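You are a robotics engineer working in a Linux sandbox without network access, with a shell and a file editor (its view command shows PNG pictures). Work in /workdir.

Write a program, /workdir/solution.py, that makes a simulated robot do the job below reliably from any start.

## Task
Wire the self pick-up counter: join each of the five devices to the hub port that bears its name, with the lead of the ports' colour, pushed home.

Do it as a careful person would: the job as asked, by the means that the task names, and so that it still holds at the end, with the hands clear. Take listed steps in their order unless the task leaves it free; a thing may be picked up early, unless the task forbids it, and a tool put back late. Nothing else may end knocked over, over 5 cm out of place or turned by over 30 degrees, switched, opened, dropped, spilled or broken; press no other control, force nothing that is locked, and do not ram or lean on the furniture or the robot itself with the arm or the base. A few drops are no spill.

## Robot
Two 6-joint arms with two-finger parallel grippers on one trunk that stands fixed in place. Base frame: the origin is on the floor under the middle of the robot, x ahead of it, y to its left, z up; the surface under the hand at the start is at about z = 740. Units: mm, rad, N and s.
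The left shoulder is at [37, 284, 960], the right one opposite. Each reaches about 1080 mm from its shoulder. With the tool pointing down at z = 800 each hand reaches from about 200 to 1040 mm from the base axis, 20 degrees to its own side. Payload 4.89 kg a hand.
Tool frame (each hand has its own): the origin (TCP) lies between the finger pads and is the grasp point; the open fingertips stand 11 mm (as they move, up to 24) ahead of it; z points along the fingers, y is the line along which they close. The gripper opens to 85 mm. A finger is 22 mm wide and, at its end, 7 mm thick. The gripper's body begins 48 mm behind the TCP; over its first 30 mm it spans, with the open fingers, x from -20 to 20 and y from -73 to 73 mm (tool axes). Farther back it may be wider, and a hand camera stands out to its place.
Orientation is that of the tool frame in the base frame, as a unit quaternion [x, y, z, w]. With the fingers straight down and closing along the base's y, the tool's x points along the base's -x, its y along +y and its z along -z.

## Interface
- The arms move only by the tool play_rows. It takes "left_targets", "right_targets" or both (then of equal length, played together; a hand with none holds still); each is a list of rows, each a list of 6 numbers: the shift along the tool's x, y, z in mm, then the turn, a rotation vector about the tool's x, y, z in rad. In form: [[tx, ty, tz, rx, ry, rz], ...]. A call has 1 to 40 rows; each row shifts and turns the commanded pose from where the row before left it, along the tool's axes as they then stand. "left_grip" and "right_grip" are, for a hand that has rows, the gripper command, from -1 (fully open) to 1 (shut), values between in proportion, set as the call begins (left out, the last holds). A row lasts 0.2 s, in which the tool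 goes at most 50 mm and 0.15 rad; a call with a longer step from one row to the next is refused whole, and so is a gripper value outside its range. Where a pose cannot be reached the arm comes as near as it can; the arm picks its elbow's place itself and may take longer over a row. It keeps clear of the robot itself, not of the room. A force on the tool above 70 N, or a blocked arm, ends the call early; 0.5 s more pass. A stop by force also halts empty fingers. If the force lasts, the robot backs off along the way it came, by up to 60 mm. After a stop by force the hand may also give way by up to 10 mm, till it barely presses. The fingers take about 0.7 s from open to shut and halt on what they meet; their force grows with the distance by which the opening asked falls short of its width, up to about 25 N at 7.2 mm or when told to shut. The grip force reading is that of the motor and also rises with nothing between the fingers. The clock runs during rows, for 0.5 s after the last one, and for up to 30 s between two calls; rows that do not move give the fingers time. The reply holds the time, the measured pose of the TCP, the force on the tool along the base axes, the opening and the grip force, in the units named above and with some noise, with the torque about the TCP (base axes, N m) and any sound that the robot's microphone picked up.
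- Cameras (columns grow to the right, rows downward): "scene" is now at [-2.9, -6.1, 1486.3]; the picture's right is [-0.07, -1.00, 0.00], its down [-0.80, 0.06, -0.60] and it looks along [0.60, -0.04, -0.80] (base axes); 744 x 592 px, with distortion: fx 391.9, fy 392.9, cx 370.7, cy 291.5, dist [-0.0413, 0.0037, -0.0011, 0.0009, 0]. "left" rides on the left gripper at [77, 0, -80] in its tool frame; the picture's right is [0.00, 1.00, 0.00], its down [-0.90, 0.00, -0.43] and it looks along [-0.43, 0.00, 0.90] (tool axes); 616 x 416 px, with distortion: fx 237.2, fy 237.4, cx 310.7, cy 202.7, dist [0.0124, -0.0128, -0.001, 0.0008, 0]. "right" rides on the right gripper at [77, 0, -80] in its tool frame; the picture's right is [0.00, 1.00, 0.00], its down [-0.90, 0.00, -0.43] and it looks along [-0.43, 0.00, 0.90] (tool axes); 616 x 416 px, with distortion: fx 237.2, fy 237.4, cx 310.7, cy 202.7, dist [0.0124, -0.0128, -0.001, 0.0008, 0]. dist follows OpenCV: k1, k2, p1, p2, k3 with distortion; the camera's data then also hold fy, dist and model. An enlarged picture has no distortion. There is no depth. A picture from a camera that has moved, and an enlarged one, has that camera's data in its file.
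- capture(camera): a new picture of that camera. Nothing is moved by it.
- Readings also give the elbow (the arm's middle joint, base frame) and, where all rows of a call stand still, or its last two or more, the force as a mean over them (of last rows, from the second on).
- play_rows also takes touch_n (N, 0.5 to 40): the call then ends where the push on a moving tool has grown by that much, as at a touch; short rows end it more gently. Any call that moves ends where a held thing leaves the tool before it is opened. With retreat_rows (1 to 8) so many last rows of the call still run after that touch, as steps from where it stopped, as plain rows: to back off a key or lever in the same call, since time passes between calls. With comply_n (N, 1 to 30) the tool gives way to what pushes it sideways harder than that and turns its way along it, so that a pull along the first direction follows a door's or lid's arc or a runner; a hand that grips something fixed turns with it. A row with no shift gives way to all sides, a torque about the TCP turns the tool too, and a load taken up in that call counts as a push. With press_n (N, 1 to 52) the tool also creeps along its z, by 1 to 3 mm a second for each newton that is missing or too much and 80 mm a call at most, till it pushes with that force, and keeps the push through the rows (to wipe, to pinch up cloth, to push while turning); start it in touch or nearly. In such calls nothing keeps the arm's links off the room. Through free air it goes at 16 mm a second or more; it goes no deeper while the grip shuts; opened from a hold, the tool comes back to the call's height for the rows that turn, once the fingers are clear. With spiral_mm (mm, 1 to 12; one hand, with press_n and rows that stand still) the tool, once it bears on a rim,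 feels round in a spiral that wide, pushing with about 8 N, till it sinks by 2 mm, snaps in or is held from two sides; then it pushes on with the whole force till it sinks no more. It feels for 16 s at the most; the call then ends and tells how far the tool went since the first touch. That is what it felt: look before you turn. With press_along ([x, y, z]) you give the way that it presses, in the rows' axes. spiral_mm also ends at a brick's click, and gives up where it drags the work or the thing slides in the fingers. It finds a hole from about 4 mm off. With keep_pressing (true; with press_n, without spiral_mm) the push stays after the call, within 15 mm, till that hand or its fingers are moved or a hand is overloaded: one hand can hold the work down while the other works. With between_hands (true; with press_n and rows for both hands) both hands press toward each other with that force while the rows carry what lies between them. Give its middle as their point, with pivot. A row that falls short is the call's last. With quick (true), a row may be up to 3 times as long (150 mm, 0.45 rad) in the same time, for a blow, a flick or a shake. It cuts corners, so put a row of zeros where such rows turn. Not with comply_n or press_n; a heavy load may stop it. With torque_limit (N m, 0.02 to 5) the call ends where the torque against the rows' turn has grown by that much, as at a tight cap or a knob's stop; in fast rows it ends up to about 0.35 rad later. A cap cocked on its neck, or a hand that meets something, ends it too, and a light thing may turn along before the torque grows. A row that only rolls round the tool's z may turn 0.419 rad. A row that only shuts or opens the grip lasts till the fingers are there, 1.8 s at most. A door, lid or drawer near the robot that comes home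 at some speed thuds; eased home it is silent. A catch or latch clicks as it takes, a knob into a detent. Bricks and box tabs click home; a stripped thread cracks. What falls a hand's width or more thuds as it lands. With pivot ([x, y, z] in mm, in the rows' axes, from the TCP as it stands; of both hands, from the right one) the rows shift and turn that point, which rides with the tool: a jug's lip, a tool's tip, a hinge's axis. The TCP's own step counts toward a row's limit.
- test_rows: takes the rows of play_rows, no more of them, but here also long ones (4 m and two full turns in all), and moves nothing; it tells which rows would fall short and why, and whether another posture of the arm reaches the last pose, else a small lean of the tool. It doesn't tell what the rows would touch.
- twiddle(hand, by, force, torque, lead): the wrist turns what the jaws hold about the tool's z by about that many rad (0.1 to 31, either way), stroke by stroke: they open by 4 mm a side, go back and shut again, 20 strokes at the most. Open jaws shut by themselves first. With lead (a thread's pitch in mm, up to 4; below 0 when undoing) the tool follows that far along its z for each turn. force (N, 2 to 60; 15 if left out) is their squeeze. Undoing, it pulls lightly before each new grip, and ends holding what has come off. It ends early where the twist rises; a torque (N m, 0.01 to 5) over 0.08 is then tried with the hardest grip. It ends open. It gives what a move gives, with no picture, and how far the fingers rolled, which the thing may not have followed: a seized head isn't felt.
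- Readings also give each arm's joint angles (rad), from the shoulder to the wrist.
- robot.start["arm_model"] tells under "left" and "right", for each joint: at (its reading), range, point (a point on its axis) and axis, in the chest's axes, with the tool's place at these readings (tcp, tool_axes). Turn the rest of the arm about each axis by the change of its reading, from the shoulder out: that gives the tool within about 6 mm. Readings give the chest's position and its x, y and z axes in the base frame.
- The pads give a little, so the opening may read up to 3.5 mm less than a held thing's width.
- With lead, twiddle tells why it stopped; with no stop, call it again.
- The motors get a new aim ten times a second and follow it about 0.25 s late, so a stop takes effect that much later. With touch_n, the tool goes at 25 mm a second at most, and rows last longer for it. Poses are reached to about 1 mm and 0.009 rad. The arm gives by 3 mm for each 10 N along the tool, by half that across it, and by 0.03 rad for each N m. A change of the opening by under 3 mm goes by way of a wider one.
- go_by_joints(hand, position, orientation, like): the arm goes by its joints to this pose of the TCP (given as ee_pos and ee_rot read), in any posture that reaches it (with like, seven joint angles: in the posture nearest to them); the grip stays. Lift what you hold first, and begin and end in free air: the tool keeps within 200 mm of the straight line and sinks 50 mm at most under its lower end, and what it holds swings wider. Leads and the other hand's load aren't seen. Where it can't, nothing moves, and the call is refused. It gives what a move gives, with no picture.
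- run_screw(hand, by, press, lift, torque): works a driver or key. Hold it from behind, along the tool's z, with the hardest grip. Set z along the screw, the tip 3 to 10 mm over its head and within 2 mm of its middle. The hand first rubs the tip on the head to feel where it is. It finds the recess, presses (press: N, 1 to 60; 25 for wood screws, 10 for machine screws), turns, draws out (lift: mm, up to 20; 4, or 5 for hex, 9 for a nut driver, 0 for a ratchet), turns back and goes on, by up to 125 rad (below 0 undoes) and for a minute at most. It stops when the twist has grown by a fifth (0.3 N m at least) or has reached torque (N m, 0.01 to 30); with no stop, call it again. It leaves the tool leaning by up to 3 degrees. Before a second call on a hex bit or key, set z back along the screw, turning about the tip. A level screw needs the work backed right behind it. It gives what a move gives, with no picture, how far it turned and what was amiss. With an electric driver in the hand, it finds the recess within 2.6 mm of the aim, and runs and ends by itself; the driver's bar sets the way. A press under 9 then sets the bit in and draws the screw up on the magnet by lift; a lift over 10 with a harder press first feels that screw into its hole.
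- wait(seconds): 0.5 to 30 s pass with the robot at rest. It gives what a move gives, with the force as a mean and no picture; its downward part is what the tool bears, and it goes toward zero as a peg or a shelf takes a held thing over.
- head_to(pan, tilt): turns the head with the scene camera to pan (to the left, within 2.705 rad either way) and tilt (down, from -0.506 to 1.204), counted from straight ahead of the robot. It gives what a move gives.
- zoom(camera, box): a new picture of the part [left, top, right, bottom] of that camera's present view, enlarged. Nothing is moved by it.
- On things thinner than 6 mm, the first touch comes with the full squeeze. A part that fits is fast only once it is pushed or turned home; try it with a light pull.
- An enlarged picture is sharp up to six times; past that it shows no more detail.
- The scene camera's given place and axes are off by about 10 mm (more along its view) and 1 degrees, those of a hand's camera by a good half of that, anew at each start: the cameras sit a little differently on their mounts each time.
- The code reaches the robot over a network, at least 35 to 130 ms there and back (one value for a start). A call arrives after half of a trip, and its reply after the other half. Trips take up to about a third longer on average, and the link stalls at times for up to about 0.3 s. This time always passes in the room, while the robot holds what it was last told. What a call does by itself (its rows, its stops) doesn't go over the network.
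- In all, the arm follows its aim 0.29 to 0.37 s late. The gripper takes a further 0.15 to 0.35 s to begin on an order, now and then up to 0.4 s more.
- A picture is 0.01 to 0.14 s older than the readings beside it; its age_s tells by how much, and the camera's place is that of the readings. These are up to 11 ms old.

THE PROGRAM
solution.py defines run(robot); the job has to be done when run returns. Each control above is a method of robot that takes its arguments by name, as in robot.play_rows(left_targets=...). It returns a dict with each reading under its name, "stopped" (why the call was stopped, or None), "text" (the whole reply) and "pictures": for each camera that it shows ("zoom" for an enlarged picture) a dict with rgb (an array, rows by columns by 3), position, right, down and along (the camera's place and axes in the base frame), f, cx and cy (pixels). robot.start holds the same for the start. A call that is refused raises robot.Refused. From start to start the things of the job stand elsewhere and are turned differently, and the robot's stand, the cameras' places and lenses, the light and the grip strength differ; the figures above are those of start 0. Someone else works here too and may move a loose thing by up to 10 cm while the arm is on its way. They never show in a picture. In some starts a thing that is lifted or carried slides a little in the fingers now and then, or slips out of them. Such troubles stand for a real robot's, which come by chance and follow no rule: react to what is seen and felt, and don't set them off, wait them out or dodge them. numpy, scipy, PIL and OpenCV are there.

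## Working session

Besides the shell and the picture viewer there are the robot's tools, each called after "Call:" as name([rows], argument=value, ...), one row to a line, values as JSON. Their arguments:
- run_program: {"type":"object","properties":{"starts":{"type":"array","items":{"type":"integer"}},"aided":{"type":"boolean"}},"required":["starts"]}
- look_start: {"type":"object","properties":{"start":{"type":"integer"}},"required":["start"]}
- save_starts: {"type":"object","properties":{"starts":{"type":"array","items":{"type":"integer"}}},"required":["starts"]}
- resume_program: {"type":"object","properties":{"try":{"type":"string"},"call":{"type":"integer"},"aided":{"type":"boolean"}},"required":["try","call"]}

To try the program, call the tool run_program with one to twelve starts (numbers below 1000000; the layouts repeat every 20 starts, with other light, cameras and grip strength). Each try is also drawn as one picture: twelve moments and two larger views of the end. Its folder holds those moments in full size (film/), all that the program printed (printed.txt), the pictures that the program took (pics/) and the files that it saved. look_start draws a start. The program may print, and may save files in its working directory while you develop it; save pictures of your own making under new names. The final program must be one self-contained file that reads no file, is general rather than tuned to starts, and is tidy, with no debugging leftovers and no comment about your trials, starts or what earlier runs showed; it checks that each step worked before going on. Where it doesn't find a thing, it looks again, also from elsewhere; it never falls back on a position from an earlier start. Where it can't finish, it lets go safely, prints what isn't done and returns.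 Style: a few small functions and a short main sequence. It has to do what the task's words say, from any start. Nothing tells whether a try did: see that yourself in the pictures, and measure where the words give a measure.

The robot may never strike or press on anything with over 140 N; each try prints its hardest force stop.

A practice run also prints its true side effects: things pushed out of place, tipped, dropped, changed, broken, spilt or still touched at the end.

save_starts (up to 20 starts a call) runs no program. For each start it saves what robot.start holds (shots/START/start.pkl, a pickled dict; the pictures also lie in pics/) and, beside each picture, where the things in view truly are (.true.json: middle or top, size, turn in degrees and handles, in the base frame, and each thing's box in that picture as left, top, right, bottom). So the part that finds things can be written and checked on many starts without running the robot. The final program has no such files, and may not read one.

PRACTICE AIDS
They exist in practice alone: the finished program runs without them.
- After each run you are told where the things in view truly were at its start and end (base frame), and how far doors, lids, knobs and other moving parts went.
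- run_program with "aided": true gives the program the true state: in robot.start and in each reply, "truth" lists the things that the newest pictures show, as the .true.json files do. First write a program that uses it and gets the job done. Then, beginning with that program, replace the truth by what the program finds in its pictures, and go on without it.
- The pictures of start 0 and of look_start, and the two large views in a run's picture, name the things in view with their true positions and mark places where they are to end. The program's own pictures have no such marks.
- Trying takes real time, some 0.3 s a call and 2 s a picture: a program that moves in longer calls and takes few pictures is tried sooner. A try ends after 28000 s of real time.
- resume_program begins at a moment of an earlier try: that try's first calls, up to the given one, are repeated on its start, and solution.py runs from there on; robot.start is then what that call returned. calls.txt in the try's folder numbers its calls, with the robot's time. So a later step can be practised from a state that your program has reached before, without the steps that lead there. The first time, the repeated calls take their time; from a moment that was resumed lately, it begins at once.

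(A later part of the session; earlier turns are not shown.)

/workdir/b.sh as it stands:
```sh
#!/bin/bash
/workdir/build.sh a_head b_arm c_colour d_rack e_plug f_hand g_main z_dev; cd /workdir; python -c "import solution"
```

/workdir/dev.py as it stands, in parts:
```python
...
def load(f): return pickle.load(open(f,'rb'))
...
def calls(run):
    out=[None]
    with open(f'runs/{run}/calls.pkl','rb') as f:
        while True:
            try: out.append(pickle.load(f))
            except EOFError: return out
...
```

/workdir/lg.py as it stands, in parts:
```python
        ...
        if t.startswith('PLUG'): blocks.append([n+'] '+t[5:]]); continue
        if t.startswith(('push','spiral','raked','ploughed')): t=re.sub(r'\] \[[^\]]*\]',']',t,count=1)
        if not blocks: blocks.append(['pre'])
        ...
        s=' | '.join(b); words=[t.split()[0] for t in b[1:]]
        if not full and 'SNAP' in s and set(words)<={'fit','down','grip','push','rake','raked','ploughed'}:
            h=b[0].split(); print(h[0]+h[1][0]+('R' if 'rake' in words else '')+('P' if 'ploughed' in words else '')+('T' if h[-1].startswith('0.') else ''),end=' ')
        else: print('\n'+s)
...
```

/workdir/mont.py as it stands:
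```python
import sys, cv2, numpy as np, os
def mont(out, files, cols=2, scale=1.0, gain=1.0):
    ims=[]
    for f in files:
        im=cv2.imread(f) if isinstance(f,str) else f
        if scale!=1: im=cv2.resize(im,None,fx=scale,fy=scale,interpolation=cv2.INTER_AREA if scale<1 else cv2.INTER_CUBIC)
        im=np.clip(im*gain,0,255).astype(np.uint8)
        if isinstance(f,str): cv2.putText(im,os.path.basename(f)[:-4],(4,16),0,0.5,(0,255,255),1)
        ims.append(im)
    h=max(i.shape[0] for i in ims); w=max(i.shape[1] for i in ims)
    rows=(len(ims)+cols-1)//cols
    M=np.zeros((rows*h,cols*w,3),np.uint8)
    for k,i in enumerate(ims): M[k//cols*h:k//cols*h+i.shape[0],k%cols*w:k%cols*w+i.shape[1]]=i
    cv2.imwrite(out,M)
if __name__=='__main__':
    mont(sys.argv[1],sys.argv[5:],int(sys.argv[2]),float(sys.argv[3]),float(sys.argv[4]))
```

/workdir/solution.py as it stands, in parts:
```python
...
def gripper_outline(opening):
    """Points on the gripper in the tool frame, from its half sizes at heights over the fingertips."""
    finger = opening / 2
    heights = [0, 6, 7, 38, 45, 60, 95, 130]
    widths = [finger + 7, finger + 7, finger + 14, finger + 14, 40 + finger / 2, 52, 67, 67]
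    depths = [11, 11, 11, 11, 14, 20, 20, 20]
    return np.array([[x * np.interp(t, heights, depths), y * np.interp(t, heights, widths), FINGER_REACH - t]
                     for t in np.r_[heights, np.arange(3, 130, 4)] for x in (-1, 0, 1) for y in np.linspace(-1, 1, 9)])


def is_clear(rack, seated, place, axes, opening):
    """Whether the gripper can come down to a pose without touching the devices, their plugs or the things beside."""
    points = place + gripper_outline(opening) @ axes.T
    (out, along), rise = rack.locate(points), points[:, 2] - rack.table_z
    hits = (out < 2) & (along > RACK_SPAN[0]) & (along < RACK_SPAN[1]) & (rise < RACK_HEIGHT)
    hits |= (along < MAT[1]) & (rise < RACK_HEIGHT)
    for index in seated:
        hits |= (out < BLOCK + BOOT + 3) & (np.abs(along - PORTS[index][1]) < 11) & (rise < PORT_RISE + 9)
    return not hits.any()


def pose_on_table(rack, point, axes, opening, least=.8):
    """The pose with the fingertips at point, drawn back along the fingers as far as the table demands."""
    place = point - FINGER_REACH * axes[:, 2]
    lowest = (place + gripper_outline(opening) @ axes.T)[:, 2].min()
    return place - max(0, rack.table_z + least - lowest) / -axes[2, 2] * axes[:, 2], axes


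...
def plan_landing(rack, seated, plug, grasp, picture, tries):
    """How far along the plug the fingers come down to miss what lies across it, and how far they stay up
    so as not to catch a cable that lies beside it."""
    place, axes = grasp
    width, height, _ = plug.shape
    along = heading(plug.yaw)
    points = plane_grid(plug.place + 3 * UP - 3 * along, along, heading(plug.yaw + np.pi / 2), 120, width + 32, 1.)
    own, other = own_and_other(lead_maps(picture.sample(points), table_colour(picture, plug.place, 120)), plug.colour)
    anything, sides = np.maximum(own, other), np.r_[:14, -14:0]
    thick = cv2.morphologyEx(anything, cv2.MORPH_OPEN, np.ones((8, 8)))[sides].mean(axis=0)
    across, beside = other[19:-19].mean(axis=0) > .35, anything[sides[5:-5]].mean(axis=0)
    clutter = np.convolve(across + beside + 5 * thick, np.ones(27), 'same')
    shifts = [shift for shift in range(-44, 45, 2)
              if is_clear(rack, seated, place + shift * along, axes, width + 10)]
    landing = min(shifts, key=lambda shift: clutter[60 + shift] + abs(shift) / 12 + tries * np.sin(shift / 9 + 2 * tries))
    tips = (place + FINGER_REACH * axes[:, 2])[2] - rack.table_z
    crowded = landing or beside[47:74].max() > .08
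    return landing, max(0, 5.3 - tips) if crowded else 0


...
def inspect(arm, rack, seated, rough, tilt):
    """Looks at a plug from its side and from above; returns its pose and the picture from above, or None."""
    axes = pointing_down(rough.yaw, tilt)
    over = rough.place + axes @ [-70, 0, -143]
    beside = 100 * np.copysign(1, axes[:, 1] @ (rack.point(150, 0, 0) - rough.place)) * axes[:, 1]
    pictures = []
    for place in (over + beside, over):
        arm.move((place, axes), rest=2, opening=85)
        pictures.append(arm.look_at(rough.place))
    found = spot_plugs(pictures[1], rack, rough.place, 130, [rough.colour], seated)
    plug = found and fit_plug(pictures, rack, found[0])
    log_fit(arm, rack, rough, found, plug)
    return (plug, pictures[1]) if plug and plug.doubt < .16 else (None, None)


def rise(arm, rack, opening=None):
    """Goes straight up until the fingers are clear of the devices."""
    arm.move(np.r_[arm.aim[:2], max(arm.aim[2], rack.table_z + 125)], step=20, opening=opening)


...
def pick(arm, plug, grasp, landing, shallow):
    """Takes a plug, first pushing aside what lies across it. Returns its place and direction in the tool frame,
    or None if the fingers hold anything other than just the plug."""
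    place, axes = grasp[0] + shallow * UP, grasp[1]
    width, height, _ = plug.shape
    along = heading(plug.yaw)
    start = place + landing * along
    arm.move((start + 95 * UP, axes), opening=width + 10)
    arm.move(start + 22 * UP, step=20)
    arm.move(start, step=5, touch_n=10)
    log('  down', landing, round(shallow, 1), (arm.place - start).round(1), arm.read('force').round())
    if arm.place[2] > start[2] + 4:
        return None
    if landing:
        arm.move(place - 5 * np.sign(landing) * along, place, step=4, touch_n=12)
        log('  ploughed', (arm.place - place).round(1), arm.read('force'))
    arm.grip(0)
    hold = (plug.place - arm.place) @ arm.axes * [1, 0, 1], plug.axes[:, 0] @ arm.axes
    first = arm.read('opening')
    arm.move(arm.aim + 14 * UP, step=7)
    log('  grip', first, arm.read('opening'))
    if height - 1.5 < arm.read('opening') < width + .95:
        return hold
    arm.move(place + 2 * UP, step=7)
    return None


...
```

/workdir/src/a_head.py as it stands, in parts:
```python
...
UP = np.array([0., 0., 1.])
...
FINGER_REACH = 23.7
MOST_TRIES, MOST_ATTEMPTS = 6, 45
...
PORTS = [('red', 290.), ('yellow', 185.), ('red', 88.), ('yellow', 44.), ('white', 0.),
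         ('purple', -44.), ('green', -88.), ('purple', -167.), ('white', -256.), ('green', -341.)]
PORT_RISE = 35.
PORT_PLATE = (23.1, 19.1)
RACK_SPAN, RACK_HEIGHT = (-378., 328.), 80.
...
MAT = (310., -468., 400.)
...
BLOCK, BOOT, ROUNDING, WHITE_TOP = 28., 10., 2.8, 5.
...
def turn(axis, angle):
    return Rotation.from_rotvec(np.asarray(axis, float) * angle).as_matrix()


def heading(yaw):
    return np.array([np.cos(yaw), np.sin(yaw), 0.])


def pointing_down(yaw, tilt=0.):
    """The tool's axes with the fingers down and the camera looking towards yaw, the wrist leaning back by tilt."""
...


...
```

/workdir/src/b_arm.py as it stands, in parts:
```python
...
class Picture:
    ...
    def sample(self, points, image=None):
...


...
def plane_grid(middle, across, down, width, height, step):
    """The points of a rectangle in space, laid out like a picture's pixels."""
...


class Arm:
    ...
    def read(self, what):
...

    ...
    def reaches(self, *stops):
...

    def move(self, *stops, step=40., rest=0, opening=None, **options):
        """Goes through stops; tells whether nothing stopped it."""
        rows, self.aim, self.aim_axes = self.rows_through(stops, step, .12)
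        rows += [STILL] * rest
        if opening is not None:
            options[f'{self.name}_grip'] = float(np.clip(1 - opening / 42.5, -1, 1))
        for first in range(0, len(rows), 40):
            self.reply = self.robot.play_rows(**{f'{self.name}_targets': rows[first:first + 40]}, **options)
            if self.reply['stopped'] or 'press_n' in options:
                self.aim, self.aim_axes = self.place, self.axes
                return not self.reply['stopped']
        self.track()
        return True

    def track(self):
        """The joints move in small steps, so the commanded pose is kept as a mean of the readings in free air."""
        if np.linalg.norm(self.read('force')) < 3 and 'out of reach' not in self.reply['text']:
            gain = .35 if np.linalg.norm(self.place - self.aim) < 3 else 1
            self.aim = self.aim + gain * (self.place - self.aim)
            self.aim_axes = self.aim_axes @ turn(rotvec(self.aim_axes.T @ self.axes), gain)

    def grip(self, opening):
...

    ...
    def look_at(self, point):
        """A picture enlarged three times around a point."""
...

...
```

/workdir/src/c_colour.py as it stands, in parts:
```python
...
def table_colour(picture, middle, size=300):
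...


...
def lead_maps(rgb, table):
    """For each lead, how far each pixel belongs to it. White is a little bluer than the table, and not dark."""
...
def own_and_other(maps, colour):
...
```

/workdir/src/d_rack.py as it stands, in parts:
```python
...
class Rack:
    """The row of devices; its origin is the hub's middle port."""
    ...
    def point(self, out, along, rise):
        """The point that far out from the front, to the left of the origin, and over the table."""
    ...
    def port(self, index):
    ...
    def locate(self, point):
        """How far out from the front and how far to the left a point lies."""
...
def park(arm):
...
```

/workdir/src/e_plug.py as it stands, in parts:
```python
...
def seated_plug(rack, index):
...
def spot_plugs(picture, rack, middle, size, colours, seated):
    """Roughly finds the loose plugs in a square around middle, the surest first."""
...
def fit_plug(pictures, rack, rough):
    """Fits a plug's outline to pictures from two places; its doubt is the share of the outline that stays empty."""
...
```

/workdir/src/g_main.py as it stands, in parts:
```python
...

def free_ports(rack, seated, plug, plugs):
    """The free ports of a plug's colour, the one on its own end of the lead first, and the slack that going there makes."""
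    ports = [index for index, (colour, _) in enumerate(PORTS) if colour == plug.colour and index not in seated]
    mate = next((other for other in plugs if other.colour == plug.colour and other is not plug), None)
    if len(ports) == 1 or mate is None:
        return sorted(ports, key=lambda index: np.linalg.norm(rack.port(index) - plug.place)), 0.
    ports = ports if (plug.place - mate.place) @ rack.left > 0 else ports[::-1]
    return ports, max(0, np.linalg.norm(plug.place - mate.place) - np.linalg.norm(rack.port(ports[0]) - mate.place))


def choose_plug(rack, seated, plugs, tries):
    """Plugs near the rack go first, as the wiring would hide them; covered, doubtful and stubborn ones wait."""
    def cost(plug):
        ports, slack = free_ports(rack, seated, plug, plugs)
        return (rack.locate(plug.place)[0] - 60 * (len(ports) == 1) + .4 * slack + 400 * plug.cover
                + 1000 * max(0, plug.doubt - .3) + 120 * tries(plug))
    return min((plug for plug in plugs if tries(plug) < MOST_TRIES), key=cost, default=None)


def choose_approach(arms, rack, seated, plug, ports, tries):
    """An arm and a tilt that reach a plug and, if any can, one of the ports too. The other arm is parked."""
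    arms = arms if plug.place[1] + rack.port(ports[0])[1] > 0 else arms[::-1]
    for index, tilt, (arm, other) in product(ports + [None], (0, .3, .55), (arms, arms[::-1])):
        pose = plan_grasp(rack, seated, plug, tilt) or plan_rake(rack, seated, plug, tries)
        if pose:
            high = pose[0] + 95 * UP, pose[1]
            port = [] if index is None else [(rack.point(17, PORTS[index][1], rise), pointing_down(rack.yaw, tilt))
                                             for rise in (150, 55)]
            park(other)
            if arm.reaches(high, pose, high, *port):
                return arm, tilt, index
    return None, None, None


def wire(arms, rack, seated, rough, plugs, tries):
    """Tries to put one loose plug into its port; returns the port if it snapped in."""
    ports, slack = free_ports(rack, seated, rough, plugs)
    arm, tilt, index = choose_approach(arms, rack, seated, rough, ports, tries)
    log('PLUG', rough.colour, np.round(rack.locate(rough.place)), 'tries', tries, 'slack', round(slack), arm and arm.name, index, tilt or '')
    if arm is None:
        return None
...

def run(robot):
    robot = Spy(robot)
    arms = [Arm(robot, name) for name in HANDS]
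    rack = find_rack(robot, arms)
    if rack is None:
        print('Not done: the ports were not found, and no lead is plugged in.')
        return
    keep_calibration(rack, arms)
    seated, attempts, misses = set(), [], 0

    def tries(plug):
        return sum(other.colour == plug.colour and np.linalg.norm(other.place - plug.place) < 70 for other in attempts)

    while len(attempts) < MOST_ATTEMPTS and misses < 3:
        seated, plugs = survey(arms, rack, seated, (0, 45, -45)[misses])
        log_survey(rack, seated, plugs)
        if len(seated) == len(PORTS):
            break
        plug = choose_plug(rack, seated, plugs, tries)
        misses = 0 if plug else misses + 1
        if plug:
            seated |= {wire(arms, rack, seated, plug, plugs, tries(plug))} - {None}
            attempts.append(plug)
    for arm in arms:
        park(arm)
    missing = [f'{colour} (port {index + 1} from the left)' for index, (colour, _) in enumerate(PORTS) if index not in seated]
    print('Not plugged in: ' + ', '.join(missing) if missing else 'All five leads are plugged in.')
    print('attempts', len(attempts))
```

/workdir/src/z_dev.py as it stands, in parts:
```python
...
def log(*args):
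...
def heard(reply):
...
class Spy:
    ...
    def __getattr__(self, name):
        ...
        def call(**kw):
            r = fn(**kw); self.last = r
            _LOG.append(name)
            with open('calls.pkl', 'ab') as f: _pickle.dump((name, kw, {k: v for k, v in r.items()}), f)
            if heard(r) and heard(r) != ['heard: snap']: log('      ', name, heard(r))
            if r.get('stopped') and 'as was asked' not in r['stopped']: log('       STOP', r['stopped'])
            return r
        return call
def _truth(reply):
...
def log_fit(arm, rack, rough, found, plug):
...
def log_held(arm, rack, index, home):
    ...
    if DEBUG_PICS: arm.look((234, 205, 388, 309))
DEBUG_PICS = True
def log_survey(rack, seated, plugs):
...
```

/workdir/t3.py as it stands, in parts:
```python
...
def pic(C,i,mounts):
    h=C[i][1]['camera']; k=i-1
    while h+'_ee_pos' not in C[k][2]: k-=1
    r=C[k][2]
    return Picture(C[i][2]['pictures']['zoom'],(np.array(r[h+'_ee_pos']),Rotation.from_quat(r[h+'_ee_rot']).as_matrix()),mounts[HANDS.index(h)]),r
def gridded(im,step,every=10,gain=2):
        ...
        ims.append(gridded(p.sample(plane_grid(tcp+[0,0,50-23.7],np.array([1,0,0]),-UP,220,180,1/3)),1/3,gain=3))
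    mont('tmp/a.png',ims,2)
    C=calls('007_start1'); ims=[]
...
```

```bash
cd /workdir && cat > cl.py <<'E'
from t3 import *
import sys
run=sys.argv[1]; C=calls(run); pose,mounts=load(f'runs/{run}/calib.pkl'); rack=Rack(pose)
for i in range(int(sys.argv[2]),int(sys.argv[3])+1):
    n,kw,r=C[i]
    if n!='play_rows': print(i,n,kw.get('camera',''),kw.get('box',''),r['text'][:230] if n=='test_rows' else ''); continue
    h='left' if 'left_targets' in kw else 'right'; p=np.array(r[h+'_ee_pos']); R=Rotation.from_quat(r[h+'_ee_rot']).as_matrix()
    print(i,h[0],len(kw[h+'_targets']),{k:np.round(v,2).tolist() for k,v in kw.items() if 'targets' not in k},np.round([*rack.locate(p),p[2]-rack.table_z],1),'yaw %.0f'%np.degrees(np.arctan2(-R[1,0],-R[0,0])),'F',r[h+'_force'],'o',r[h+'_opening'],r.get('heard',''),(r['stopped'] or '')[:90],[l[:200] for l in r['text'].split('\n') if 'out of reach' in l] or '')
E
cat > zm.py <<'E'
from dev import *
import sys
# zm.py cols scale run i j k ... [run ...]
ims=[]
for a in sys.argv[3:]:
    if 'start' in a: run=a; C=calls(run); continue
    i=int(a)
    while C[i][0]!='zoom': i+=1
    im=C[i][2]['pictures']['zoom']['rgb'][...,::-1]
    if C[i][1]['camera']!='scene': im=im[::-1,::-1]
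    im=np.ascontiguousarray(np.clip(im*min(1.6,130/np.percentile(im,70)),0,255).astype(np.uint8)); cv2.putText(im,f'{run} {i}',(4,22),0,.8,(0,255,255),2); ims.append(im)
mont('tmp/a.png',ims,int(sys.argv[1]),float(sys.argv[2]))
E
python cl.py 011_start7 283 293; python cl.py 011_start10 174 193; python cl.py 011_start10 229 235;  python zm.py 4 .62 011_start10 159 161 179 192 194 011_start7 70 72 79 87 93 138 140
```

```text
283 zoom left [200, 30, 405, 168] 
284 l 2 {'left_grip': 0.44} [253.9 144.3 121.6] yaw 99 F [0.1, 0.3, 0.1] o 23.7   
285 l 4 {} [254.  148.   47.6] yaw 99 F [0.1, -0.4, 1.1] o 23.7   
286 l 5 {'touch_n': 10} [252.4 145.8  26.6] yaw 99 F [0.0, 0.1, 1.6] o 23.7   
287 l 1 {'left_grip': 1.0} [252.9 146.2  26.9] yaw 99 F [0.2, -0.3, -0.2] o 14.1  stopped in row 1 (left hand): the force on the tool passed its limit at 70 N (the readings 
288 l 2 {} [252.6 146.4  39.9] yaw 99 F [0.3, -1.3, -0.3] o 14.1   
289 l 23 {} [ 46.8   3.  115.2] yaw -0 F [-0.8, 1.4, 0.3] o 14.1   
290 l 5 {} [46.  -2.1 56.3] yaw 0 F [0.4, 0.0, -0.2] o 14.1   
291 l 4 {} [34.3 -3.1 56. ] yaw 0 F [0.3, -0.7, 0.9] o 14.1   
292 zoom left [234, 205, 388, 309] 
293 l 20 {'touch_n': 26} [19.3  0.2 54.9] yaw -0 F [-23.4, -1.3, 6.1] o 14.1 snap  
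174 r 5 {'touch_n': 10} [ 217.6 -263.2   26.3] yaw -90 F [-0.7, 0.6, 1.2] o 20.7   
175 r 1 {'right_grip': 1.0} [ 217.7 -263.1   26.7] yaw -90 F [-0.3, 0.4, 1.5] o 11.3   
176 r 2 {} [ 216.6 -263.4   40.2] yaw -90 F [0.2, 0.7, -0.3] o 11.3   
177 r 20 {} [ 180.5 -281.1   99.6] yaw -49 F [0.4, 0.4, 0.5] o 10.9   ["right hand out of reach, approached as far as the arm can: row 9 (row 9: the arm would meet the robot's body; short by 4.0 mm and 0.07 rad)"]
178 r 5 {} [ 180.4 -281.1   99.7] yaw -49 F [0.8, 0.1, -0.3] o 10.9   ["right hand out of reach, approached as far as the arm can: row 1 (row 1: the arm would meet the robot's body; short by 12.0 mm and 0.0 rad)"]
179 r 5 {} [ 172.5 -290.6  100.6] yaw -49 F [0.1, -0.7, -0.2] o 10.9   
180 zoom right [234, 205, 388, 309] 
181 r 40 {'touch_n': 26} [ 129.9 -302.9   87.2] yaw -49 F [0.2, 0.9, 0.7] o 10.9   
182 r 40 {'touch_n': 26} [  86.8 -315.8   74.1] yaw -49 F [-0.7, -0.2, -0.3] o 10.9   
183 r 40 {'touch_n': 26} [  43.9 -329.4   61.5] yaw -49 F [-0.7, 0.5, -0.3] o 10.9   
184 r 25 {'touch_n': 26} [  23.6 -335.8   53.3] yaw -49 F [-20.2, 4.9, 3.8] o 11.8   
185 r 2 {} [  24.  -336.3   53. ] yaw -49 F [-14.3, 4.0, 1.9] o 11.8   
186 r 3 {'press_n': 28, 'press_along': [-0.95, 0.0, 0.3], 'spiral_mm': 6} [  21.1 -364.9   55.1] yaw -43 F [-2.3, -0.1, -0.2] o 11.2  stopped in row 3 (right hand): it sank and bears again, or is held from two sides; the com 
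187 r 11 {} [  55.4 -340.7   55.9] yaw -43 F [-0.6, -0.1, -0.3] o 11.2   
188 r 13 {} [ 216.6 -266.3   44.2] yaw -90 F [-0.8, -0.4, -1.2] o 11.2 thud, thud  
189 r 4 {'touch_n': 4} [ 216.1 -266.6   29.1] yaw -90 F [0.2, -0.3, -0.5] o 11.2   
190 r 1 {'right_grip': 0.53} [ 216.2 -266.6   29.2] yaw -90 F [-0.3, 0.8, 0.5] o 20.0   
191 r 1 {'right_grip': 0.44} [ 216.1 -266.6   29.2] yaw -90 F [-0.5, -0.8, 0.1] o 24.4   
192 r 5 {} [ 217.4 -265.9  124.4] yaw -90 F [0.1, -0.2, -0.2] o 24.1   
193 r 15 {'right_grip': -1.0} [ 144.3 -225.   308.7] yaw -0 F [0.1, 0.1, 0.2] o 85.5   
229 test_rows   left hand would fall short: row 5, 6, 7, 8 (row 5: the arm would meet the other arm; short by 95.0 mm and 0.087 rad; another posture of the arm reaches the last pose)
230 test_rows   right hand would fall short: row 4, 5 (row 4: the arm would meet the robot's body; short by 79.0 mm and 0.0 rad; another posture of the arm reaches the last pose)
231 test_rows   left hand would fall short: row 5, 6, 7 (row 5: the arm would meet the other arm; short by 94.0 mm and 0.07 rad; no clear posture reaches the last pose from here; it does with the tool turned by [-0.052, 0.524, 0.0] rad about the 
232 test_rows   right hand would fall short: row 3, 4, 5 (row 3: the arm would meet the robot's body; short by 82.0 mm and 0.157 rad; no clear posture reaches the last pose from here; it does with the tool turned by [-0.192, 0.157, -0.07] rad abo
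233 test_rows   left hand would fall short: row 5, 6, 7 (row 5: the arm would meet the other arm; short by 97.0 mm and 0.07 rad; no clear posture reaches the last pose from here)
234 test_rows   right hand would fall short: row 3, 4, 5 (row 3: the arm would meet the robot's body; short by 135.0 mm and 0.279 rad; another posture of the arm reaches the last pose)
235 test_rows   left hand would fall short: row 5, 6, 7 (row 5: the arm would meet the other arm; short by 95.0 mm and 0.087 rad; no clear posture reaches the last pose from here)
```

View /workdir/tmp/a.png

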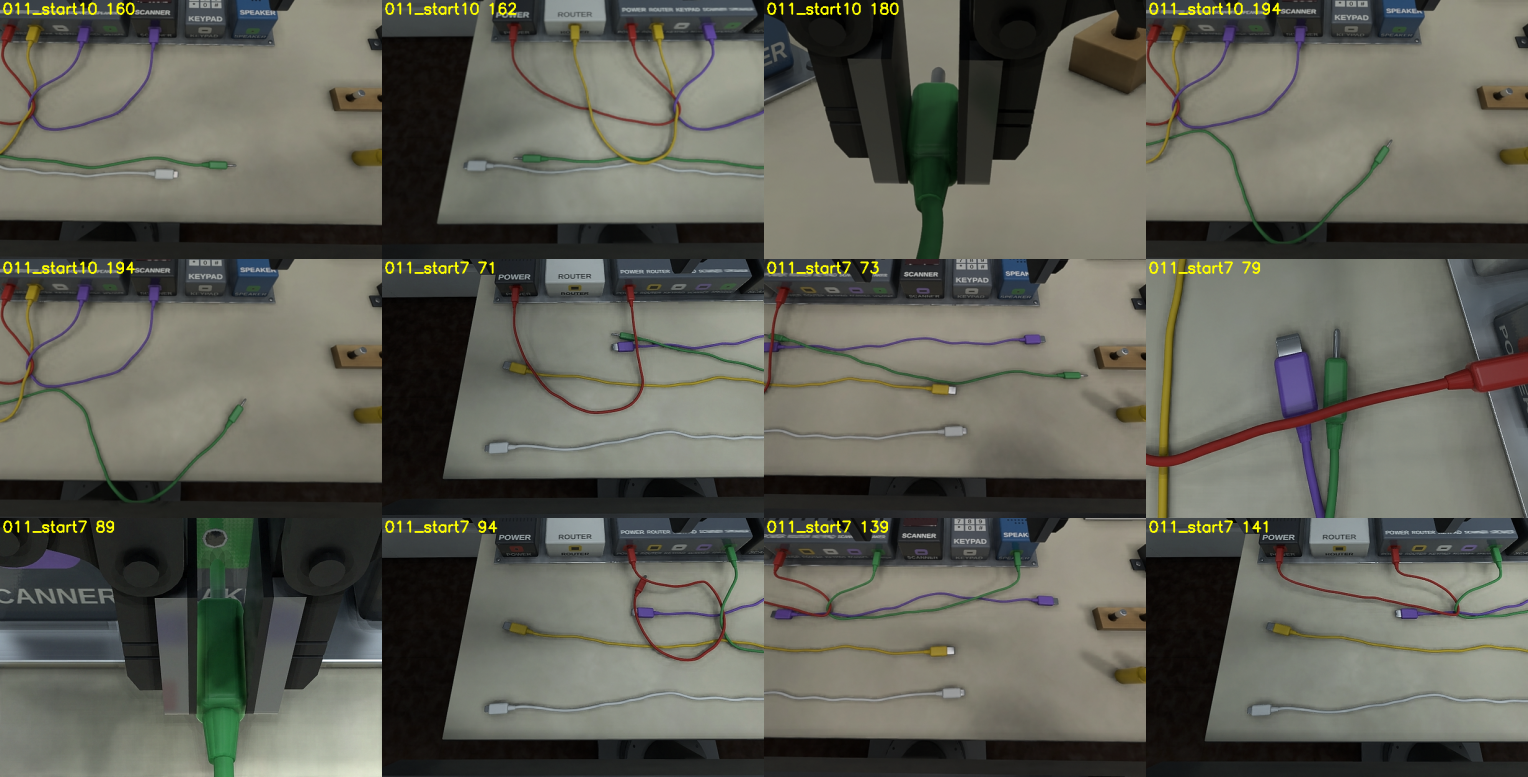

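```bash
cd /workdir && cat > src/f_hand.py <<'E'
# ---------------------------------------------------------------- planning

def gripper_outline(opening):
    """Points on the gripper in the tool frame, from its half sizes at heights over the fingertips."""
    finger = opening / 2
    heights = [0, 6, 7, 38, 45, 60, 95, 130]
    widths = [finger + 7, finger + 7, finger + 14, finger + 14, 40 + finger / 2, 52, 67, 67]
    depths = [11, 11, 11, 11, 14, 20, 20, 20]
    return np.array([[x * np.interp(t, heights, depths), y * np.interp(t, heights, widths), FINGER_REACH - t]
                     for t in np.r_[heights, np.arange(3, 130, 4)] for x in (-1, 0, 1) for y in np.linspace(-1, 1, 9)])


def is_clear(rack, seated, place, axes, opening):
    """Whether the gripper can come down to a pose without touching the devices, their plugs or the things beside."""
    points = place + gripper_outline(opening) @ axes.T
    (out, along), rise = rack.locate(points), points[:, 2] - rack.table_z
    hits = (out < 2) & (along > RACK_SPAN[0]) & (along < RACK_SPAN[1]) & (rise < RACK_HEIGHT)
    hits |= (along < MAT[1]) & (rise < RACK_HEIGHT)
    for index in seated:
        hits |= (out < BLOCK + BOOT + 3) & (np.abs(along - PORTS[index][1]) < 11) & (rise < PORT_RISE + 9)
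    return not hits.any()


def pose_on_table(rack, point, axes, opening, least=1.8):
    """The pose with the fingertips at point, drawn back along the fingers as far as the table demands."""
    place = point - FINGER_REACH * axes[:, 2]
    lowest = (place + gripper_outline(opening) @ axes.T)[:, 2].min()
    return place - max(0, rack.table_z + least - lowest) / -axes[2, 2] * axes[:, 2], axes


def plan_grasp(rack, seated, plug):
    """A grasp with the camera behind the plug: upright, or leaning a little off an obstacle."""
    opening = plug.shape.width + 10
    for lean, back in product((0, .19, -.19), (3, 7)):
        axes = pointing_down(plug.yaw, -plug.pose[4]) @ turn([1, 0, 0], lean)
        tips = plug.place - back * plug.axes[:, 0] + (plug.shape.height / 2 - 2) * axes[:, 2]
        pose = pose_on_table(rack, tips, axes, opening, 1 if lean else 1.8)
        if is_clear(rack, seated, *pose, opening):
            return pose
    return None


def plan_rake(rack, seated, plug, tries):
    """The poses by which the shut fingers reach behind a plug and draw it towards the middle of the table."""
    way = 1 if rack.locate(plug.place)[0] < 130 else -1
    yaw = rack.yaw + np.copysign(np.pi / 2, np.sin(plug.yaw - rack.yaw))
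    axes = turn(rack.left, -.6 * way) @ pointing_down(yaw)
    for back, gap in product(np.roll([30, 45, 15, 0] if way > 0 else [8, 30, 0], -tries), (26, 20, 14)):
        out, along = rack.locate(plug.place - back * heading(plug.yaw))
        place, _ = pose_on_table(rack, rack.point(max(out - way * gap, 7), along, 0), axes, 0)
        if is_clear(rack, seated, place, axes, 0):
            end = place - way * 85 * rack.inward
            return [(point, axes) for point in (place + 110 * UP, place, end, end + 110 * UP)]
    return None


def plan_landing(rack, seated, plug, grasp, picture, tries):
    """How far along the plug the fingers come down to miss what lies across it, and how far they stay up
    so as not to catch a cable that lies beside it."""
    place, axes = grasp
    width, height, _ = plug.shape
    along = heading(plug.yaw)
    points = plane_grid(plug.place + 3 * UP - 3 * along, along, heading(plug.yaw + np.pi / 2), 120, width + 32, 1.)
    own, other = own_and_other(lead_maps(picture.sample(points), table_colour(picture, plug.place, 120)), plug.colour)
    anything, sides = np.maximum(own, other), np.r_[:14, -14:0]
    thick = cv2.morphologyEx(anything, cv2.MORPH_OPEN, np.ones((8, 8)))[sides].mean(axis=0)
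    across, beside = other[19:-19].mean(axis=0) > .35, anything[sides[5:-5]].mean(axis=0)
    clutter = np.convolve(across + beside + 5 * thick, np.ones(27), 'same')
    shifts = [shift for shift in range(-44, 45, 2)
              if is_clear(rack, seated, place + shift * along, axes, width + 10)]
    landing = min(shifts, key=lambda shift: clutter[60 + shift] + abs(shift) / 12 + tries * np.sin(shift / 9 + 2 * tries))
    tips = (place + FINGER_REACH * axes[:, 2])[2] - rack.table_z
    crowded = landing or beside[47:74].max() > .08
    return landing, max(0, 5.3 - tips) if crowded else 0


def plan_carry(rack, plug, grasp, index, other_end, draw_out):
    """The poses from over a grasp to over a port. The arc is the higher, the more slack it makes, so that the
    cable folds instead of pushing. With draw_out, the lead is first drawn to the left from under the others."""
    place, axes = grasp
    stops = [(place + 55 * UP, axes)]
    slack = np.linalg.norm(plug.place - other_end) - np.linalg.norm(rack.port(index) - other_end)
    height = np.clip(85 + .55 * slack, 125, 220)
    if draw_out:
        stops += [(rack.point(draw_out, 570, 160), axes), (rack.point(draw_out, 480, 270), axes)]
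        height = 260
    along = (rack.locate(stops[-1][0])[1] + PORTS[index][1]) / 2
    half_turned = pointing_down(rack.yaw + np.angle(np.exp(1j * (plug.yaw - rack.yaw))) / 2)
    return stops + [(rack.point(100, along, height), half_turned),
                    (rack.point(50, PORTS[index][1], .45 * height + 60), pointing_down(rack.yaw))]


# ---------------------------------------------------------------- handling a plug

def inspect(arm, rack, seated, rough):
    """Looks at a plug from its side and from above; returns its pose and the picture from above, or None."""
    axes = pointing_down(rough.yaw)
    over = rough.place + axes @ [-70, 0, -143]
    beside = 100 * np.copysign(1, axes[:, 1] @ (rack.point(150, 0, 0) - rough.place)) * axes[:, 1]
    pictures = []
    for place in (over + beside, over):
        arm.move((place, axes), rest=2, opening=85)
        pictures.append(arm.look_at(rough.place))
    found = spot_plugs(pictures[1], rack, rough.place, 130, [rough.colour], seated)
    plug = found and fit_plug(pictures, rack, found[0])
    log_fit(arm, rack, rough, found, plug)
    return (plug, pictures[1]) if plug and plug.doubt < .16 else (None, None)


def rise(arm, rack):
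    """Goes straight up until the fingers are clear of the devices."""
    arm.move(np.r_[arm.aim[:2], max(arm.aim[2], rack.table_z + 125)], step=20)


def rake(arm, rack, stops):
    over, (start, _), (end, _), _ = stops
    if arm.move(over, opening=0) and arm.move(start + 25 * UP, step=20):
        arm.move(start, step=5, touch_n=5)
        log('  rake', (arm.place - start).round(1), arm.read('force'))
        arm.move(arm.aim + .15 * (end - start), start + .3 * (end - start), end, step=5, touch_n=15)
        log('  raked', (arm.place - start).round(1), arm.read('force'))
    rise(arm, rack)


def pick(arm, plug, grasp, landing, shallow):
    """Takes a plug, first pushing aside what lies across it. Returns its place and direction in the tool frame,
    or None if the fingers hold anything other than just the plug."""
    place, axes = grasp[0] + shallow * UP, grasp[1]
    width, height, _ = plug.shape
    along = heading(plug.yaw)
    start = place + landing * along
    if not (arm.move((start + 95 * UP, axes), opening=width + 10) and arm.move(start + 22 * UP, step=20)):
        return None
    arm.move(start, step=5, touch_n=10)
    log('  down', landing, round(shallow, 1), (arm.place - start).round(1), arm.read('force').round())
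    if arm.place[2] > start[2] + 4:
        return None
    if landing:
        arm.move(place - 5 * np.sign(landing) * along, place, step=4, touch_n=12)
        log('  ploughed', (arm.place - place).round(1), arm.read('force'))
    arm.grip(0)
    hold = (plug.place - arm.place) @ arm.axes * [1, 0, 1], plug.axes[:, 0] @ arm.axes
    first = arm.read('opening')
    arm.move(arm.aim + 14 * UP, step=7)
    log('  grip', first, arm.read('opening'))
    if height - 1.5 < arm.read('opening') < width + .95:
        return hold
    arm.move(place + 2 * UP, step=7)
    return None


def lies_on_side(arm, plug):
    width, height, _ = plug.shape
    return width > height and arm.read('opening') < (width + height) / 2


def put_down(arm, rack, point, axes):
    """Lowers the held plug onto the table."""
    place, axes = pose_on_table(rack, point + 5 * UP, axes, arm.read('opening') + 10, 3)
    if arm.move(arm.aim + 30 * UP, (place + 70 * UP, axes), place + 15 * UP, step=25):
        arm.move(place, step=5, touch_n=4)


def push_home(arm, rack, home):
    """Pushes the held plug along its port to the tool's place home and on, then eases off."""
    if arm.move(home + 10 * rack.inward, step=1.2, touch_n=22):
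        snapped = arm.heard('snap')
        log('  pressed', (arm.place - home).round(1), arm.read('force'), heard(arm.reply))
        arm.move(arm.aim + min(0, arm.read('force') @ rack.inward + 3) / 3.3 * rack.inward, step=2)
        return snapped
    return arm.heard('snap')


def plug_in(arm, rack, plug, hold, index):
    """Brings the held plug down in front of its port and pushes it in, feeling for the hole if need be."""
    offset, direction = hold
    axes = pointing_down(rack.yaw, np.arctan2(direction[2], -direction[0]))
    home = seated_plug(rack, index).place - axes @ offset
    before = home - (plug.shape.tip + 5) * rack.inward
    if not (arm.move((before - 12 * rack.inward, axes), step=14) and arm.move(before, step=4, rest=1)):
        return False
    log_held(arm, rack, index, home)
    snapped = push_home(arm, rack, home)
    log('  push', (arm.place - home).round(1), arm.read('force'), 'SNAP' if snapped else '')
    if not snapped and arm.read('opening') > 5:
        arm.move(arm.aim - 2 * rack.inward, step=2)
        arm.move(rest=3, press_n=24, press_along=(rack.inward @ axes).tolist(), spiral_mm=6)
        snapped = arm.heard('snap')
        log('  spiral', (arm.place - home).round(1), arm.read('force'), heard(arm.reply))
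    if not snapped:
        arm.move(arm.aim - 30 * rack.inward, step=4)
    return snapped


def let_go(arm, rack, plug):
    arm.grip(max(arm.read('opening') + 4, plug.shape.width + 9))
    rise(arm, rack)


E
python - <<'E'
s=open('/workdir/src/g_main.py').read()
a=s.index("def free_ports"); b=s.index("def run(")
s=s[:a]+'''def free_ports(rack, seated, plug, plugs):
    """The free ports of a plug's colour, the one for its own end of the lead first, and where the other end is."""
    both = [index for index, (colour, _) in enumerate(PORTS) if colour == plug.colour]
    ports = [index for index in both if index not in seated]
    mates = [other.place for other in plugs if other.colour == plug.colour and other is not plug and other.doubt < .5]
    other_end = rack.port(sum(both) - ports[0]) if len(ports) == 1 else mates[0] if mates else rack.point(150, 0, 0)
    return ports if (plug.place - other_end) @ rack.left > 0 else ports[::-1], other_end


def choose_plug(rack, seated, plugs, tries):
    """Lead by lead, device end first. The devices right of the hub go first, those leads from the rack outward,
    but one at the table's edge before its neighbour. Covered, doubtful and stubborn plugs wait."""
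    def cost(plug):
        ports, other_end = free_ports(rack, seated, plug, plugs)
        lane = rack.locate((plug.place + other_end) / 2)[0]
        order = -150 if len(ports) == 1 else min(lane, 220 - lane / 10) + 250 * (ports[0] in HUB)
        return (order + 500 * (plug.colour in LEFT_LEADS) + 300 * plug.cover + 1000 * max(0, plug.doubt - .4)
                + 150 * tries(plug))
    return min((plug for plug in plugs if tries(plug) < MOST_TRIES), key=cost, default=None)


def arm_for(arms, stops):
    """The first of the arms that reaches all stops; the other is parked."""
    for arm, other in (arms, arms[::-1]):
        park(other)
        if arm.reaches(*stops):
            return arm
    return None


def plan_wiring(arms, rack, seated, plug, plugs):
    """An arm, a port and a way there for a plug, or None if it can't be taken where it lies."""
    grasp = plan_grasp(rack, seated, plug)
    ports, other_end = free_ports(rack, seated, plug, plugs)
    buried = plug.colour in LEFT_LEADS and len(ports) == 2 and seated and rack.locate(other_end)[1] < 60
    for index in ports if grasp else []:
        for draw_out in (190, 150, 110, 0) if buried and index not in HUB else (0,):
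            carry = plan_carry(rack, plug, grasp, index, other_end, draw_out)
            inserted = rack.point(17, PORTS[index][1], 55)
            arm = arm_for(arms if plug.place[1] + inserted[1] > 0 else arms[::-1], [carry[0], grasp, *carry, inserted])
            if arm:
                return arm, index, carry
    return None


def wire(arms, rack, seated, rough, plugs, tries):
    """Tries to put one loose plug into its port, or else to bring it within reach; returns the port if it snapped in."""
    plan = plan_wiring(arms, rack, seated, rough, plugs)
    log('PLUG', rough.colour, np.round(rack.locate(rough.place)), 'tries', tries, plan and (plan[0].name, plan[1], 'D' * (len(plan[2]) > 3)))
    arm, index, carry = plan or (None, None, None)
    plug, picture = inspect(arm, rack, seated, rough) if plan else (rough, None)
    grasp = plan and plug and plan_grasp(rack, seated, plug)
    if not grasp:
        stops = plug and plan_rake(rack, seated, plug, tries)
        arm = stops and arm_for(sorted(arms, key=lambda one: (one is not arm, -one.side * plug.place[1])), stops)
        if arm:
            rake(arm, rack, stops)
        return None
    hold = pick(arm, plug, grasp, *plan_landing(rack, seated, plug, grasp, picture, tries))
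    home = False
    if hold and lies_on_side(arm, plug):
        out, along = rack.locate(plug.place)
        put_down(arm, rack, rack.point(max(out, 130), along, 0), grasp[1] @ turn([1, 0, 0], 1.05 * (-1) ** tries))
    elif hold:
        home = arm.move(arm.aim + 40 * UP, *carry[1:], step=20) and plug_in(arm, rack, plug, hold, index)
        if not home and arm.read('opening') > 5:
            put_down(arm, rack, rack.point(105, np.clip(rack.locate(arm.place)[1], -400, 330), 0), arm.aim_axes)
    let_go(arm, rack, plug)
    return index if home else None


'''+s[b:]
open('/workdir/src/g_main.py','w').write(s)
s=open('/workdir/src/a_head.py').read()
s=s.replace("PORT_RISE = 35.\n","HUB, LEFT_LEADS = range(2, 7), ('red', 'yellow')\nPORT_RISE = 35.\n")
open('/workdir/src/a_head.py','w').write(s)
s=open('/workdir/src/b_arm.py').read()
s=s.replace('''            if self.reply['stopped'] or 'press_n' in options:
                self.aim, self.aim_axes = self.place, self.axes
                return not self.reply['stopped']
''','''            if self.reply['stopped'] or 'out of reach' in self.reply['text'] or 'press_n' in options:
                self.aim, self.aim_axes = self.place, self.axes
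                return False
''').replace(" < 3 and 'out of reach' not in self.reply['text']:"," < 3:")
open('/workdir/src/b_arm.py','w').write(s)
s=open('/workdir/src/z_dev.py').read()
s=s.replace("            return r\n","            if name == 'play_rows' and 'out of reach' in r['text']: log('       SHORT', r['text'][r['text'].index('out of reach') + 45:].split('\\n')[0])\n            return r\n")
s=s.replace("DEBUG_PICS = True","DEBUG_PICS = False")
open('/workdir/src/z_dev.py','w').write(s)
s=open('/workdir/lg.py').read()
s=s.replace("if not full and 'SNAP' in s and set(words)<={'fit','down','grip','push','rake','raked','ploughed'}:","if not full and ('SNAP' in s or words[-1:]==['raked']) and set(words)<={'fit','down','grip','push','rake','raked','ploughed','pressed'}:")
s=s.replace("('T' if h[-1].startswith('0.') else '')","('D' if \"'D'\" in b[0] else '')")
open('/workdir/lg.py','w').write(s)
E
./b.sh
```

```text
(no output)
```

Call:
run_program(starts=[10,7,1], aided=true)

```text
start 10: the program ran to its end; ended at 521 s after 280 calls; force stops 0; side effects: none; picture: runs/012_start10/film.png
truly, at the start (base frame, mm): red lead middle [400.0, 19.0, 743.0]; red plug middle [396.0, 271.0, 746.0], turned 1.0 degrees; red plug middle [405.0, -233.0, 746.0], turned -179.0 degrees; purple lead middle [348.0, -133.0, 742.0]; purple plug middle [370.0, 98.0, 745.0], turned -5.0 degrees; purple plug middle [327.0, -363.0, 745.0], turned 175.0 degrees; yellow lead middle [419.0, -96.0, 743.0]; yellow plug middle [429.0, 147.0, 746.0], turned -3.0 degrees; yellow plug middle [408.0, -339.0, 746.0], turned 178.0 degrees; green lead middle [263.0, -38.0, 742.0]; green plug middle [267.0, 227.0, 745.0], turned -1.0 degrees; green plug middle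 [259.0, -301.0, 745.0], turned 179.0 degrees; white lead middle [251.0, 42.0, 742.0]; white plug middle [258.0, 302.0, 745.0], turned -1.0 degrees; white plug middle [246.0, -218.0, 745.0], turned 179.0 degrees
truly, at the end (base frame, mm): red lead middle [337.0, 175.0, 757.0]; red plug middle [462.0, 265.0, 775.0], turned -90.0 degrees; red plug middle [462.0, 63.0, 775.0], turned 90.0 degrees; purple lead middle [344.0, -129.0, 756.0]; purple plug middle [461.0, -69.0, 775.0], turned -90.0 degrees; purple plug middle [461.0, -192.0, 775.0], turned -90.0 degrees; yellow lead middle [336.0, 93.0, 756.0]; yellow plug middle [463.0, 160.0, 775.0], turned -90.0 degrees; yellow plug middle [463.0, 19.0, 775.0], turned -90.0 degrees; green lead middle [336.0, -243.0, 755.0]; green plug middle [464.0, -113.0, 775.0], turned -90.0 degrees; green plug middle [464.0, -366.0, 775.0], turned -90.0 degrees; white lead middle [339.0, -154.0, 755.0]; white plug middle [460.0, -25.0, 775.0], turned -90.0 degrees; white plug middle [460.0, -281.0, 775.0], turned -90.0 degrees; battery middle [361.0, -621.0, 767.0], turned -90.0 degrees
All five leads are plugged in.
attempts 12

start 7: the program ran to its end; ended at 660 s after 336 calls; force stops 1, the hardest at 70 N; side effects: none; picture: runs/012_start7/film.png
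truly, at the start (base frame, mm): red lead middle [406.0, 174.0, 743.0]; red plug middle [398.0, 425.0, 746.0], turned 1.0 degrees; red plug middle [410.0, -78.0, 746.0], turned -179.0 degrees; purple lead middle [384.0, -8.0, 742.0]; purple plug middle [375.0, 223.0, 745.0], turned 2.0 degrees; purple plug middle [394.0, -239.0, 745.0], turned -178.0 degrees; yellow lead middle [324.0, 163.0, 743.0]; yellow plug middle [341.0, 405.0, 746.0], turned -4.0 degrees; yellow plug middle [306.0, -80.0, 746.0], turned 176.0 degrees; green lead middle [342.0, -37.0, 743.0]; green plug middle [404.0, 217.0, 746.0], turned -23.0 degrees; green plug middle [331.0, -298.0, 745.0], turned -180.0 degrees; white lead middle [234.0, 161.0, 742.0]; white plug middle [245.0, -99.0, 745.0], turned -178.0 degrees; battery middle [361.0, -367.0, 767.0], turned -90.0 degrees; battery middle [361.0, -419.0, 767.0], turned -90.0 degrees
truly, at the end (base frame, mm): red lead middle [336.0, 397.0, 738.0]; red plug middle [277.0, 526.0, 598.0], turned -66.0 degrees; red plug middle [459.0, 214.0, 775.0], turned 86.0 degrees; purple lead middle [375.0, 6.0, 767.0]; purple plug middle [515.0, 17.0, 810.0], turned -111.0 degrees; purple plug middle [461.0, -42.0, 775.0], turned -90.0 degrees; yellow lead middle [336.0, 245.0, 755.0]; yellow plug middle [464.0, 310.0, 775.0], turned -90.0 degrees; yellow plug middle [463.0, 169.0, 774.0], turned -90.0 degrees; green lead middle [345.0, -65.0, 754.0]; green plug middle [464.0, 37.0, 775.0], turned -90.0 degrees; green plug middle [464.0, -216.0, 775.0], turned -91.0 degrees; white lead middle [339.0, -2.0, 755.0]; white plug middle [460.0, 125.0, 775.0], turned -90.0 degrees; white plug middle [460.0, -131.0, 775.0], turned -90.0 degrees; battery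 middle [361.0, -523.0, 767.0], turned -90.0 degrees
Not plugged in: red (port 1 from the left), purple (port 6 from the left)
attempts 15

start 1: the program ran to its end; ended at 690 s after 361 calls; force stops 1, the hardest at 70 N; side effects: none; picture: runs/012_start1/film.png
truly, at the start (base frame, mm): red lead middle [489.0, 75.0, 743.0]; red plug middle [480.0, 327.0, 746.0], turned 1.0 degrees; red plug middle [501.0, -177.0, 746.0], turned 178.0 degrees; purple lead middle [443.0, -72.0, 742.0]; purple plug middle [431.0, 160.0, 745.0], turned 4.0 degrees; purple plug middle [457.0, -303.0, 745.0], turned -177.0 degrees; yellow lead middle [451.0, 135.0, 743.0]; yellow plug middle [419.0, 376.0, 746.0], turned 7.0 degrees; yellow plug middle [467.0, -107.0, 746.0], turned 179.0 degrees; green lead middle [352.0, 66.0, 742.0]; green plug middle [331.0, 329.0, 745.0], turned 4.0 degrees; green plug middle [371.0, -197.0, 745.0], turned -176.0 degrees; white lead middle [273.0, -25.0, 742.0]; white plug middle [277.0, 235.0, 745.0], turned -1.0 degrees; white plug middle [271.0, -285.0, 745.0], turned 179.0 degrees
truly, at the end (base frame, mm): red lead middle [388.0, 316.0, 744.0]; red plug middle [387.0, 482.0, 640.0], turned -53.0 degrees; red plug middle [511.0, 164.0, 775.0], turned -93.0 degrees; purple lead middle [396.0, -33.0, 756.0]; purple plug middle [512.0, 31.0, 775.0], turned -90.0 degrees; purple plug middle [511.0, -92.0, 775.0], turned -90.0 degrees; yellow lead middle [397.0, 223.0, 756.0]; yellow plug middle [513.0, 260.0, 775.0], turned -90.0 degrees; yellow plug middle [513.0, 119.0, 775.0], turned -90.0 degrees; green lead middle [387.0, -143.0, 755.0]; green plug middle [514.0, -13.0, 775.0], turned -90.0 degrees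; green plug middle [514.0, -266.0, 775.0], turned -90.0 degrees; white lead middle [387.0, -49.0, 756.0]; white plug middle [510.0, 75.0, 775.0], turned -90.0 degrees; white plug middle [510.0, -181.0, 775.0], turned -90.0 degrees; battery middle [411.0, -573.0, 767.0], turned -90.0 degrees
Not plugged in: red (port 1 from the left)
attempts 16
```

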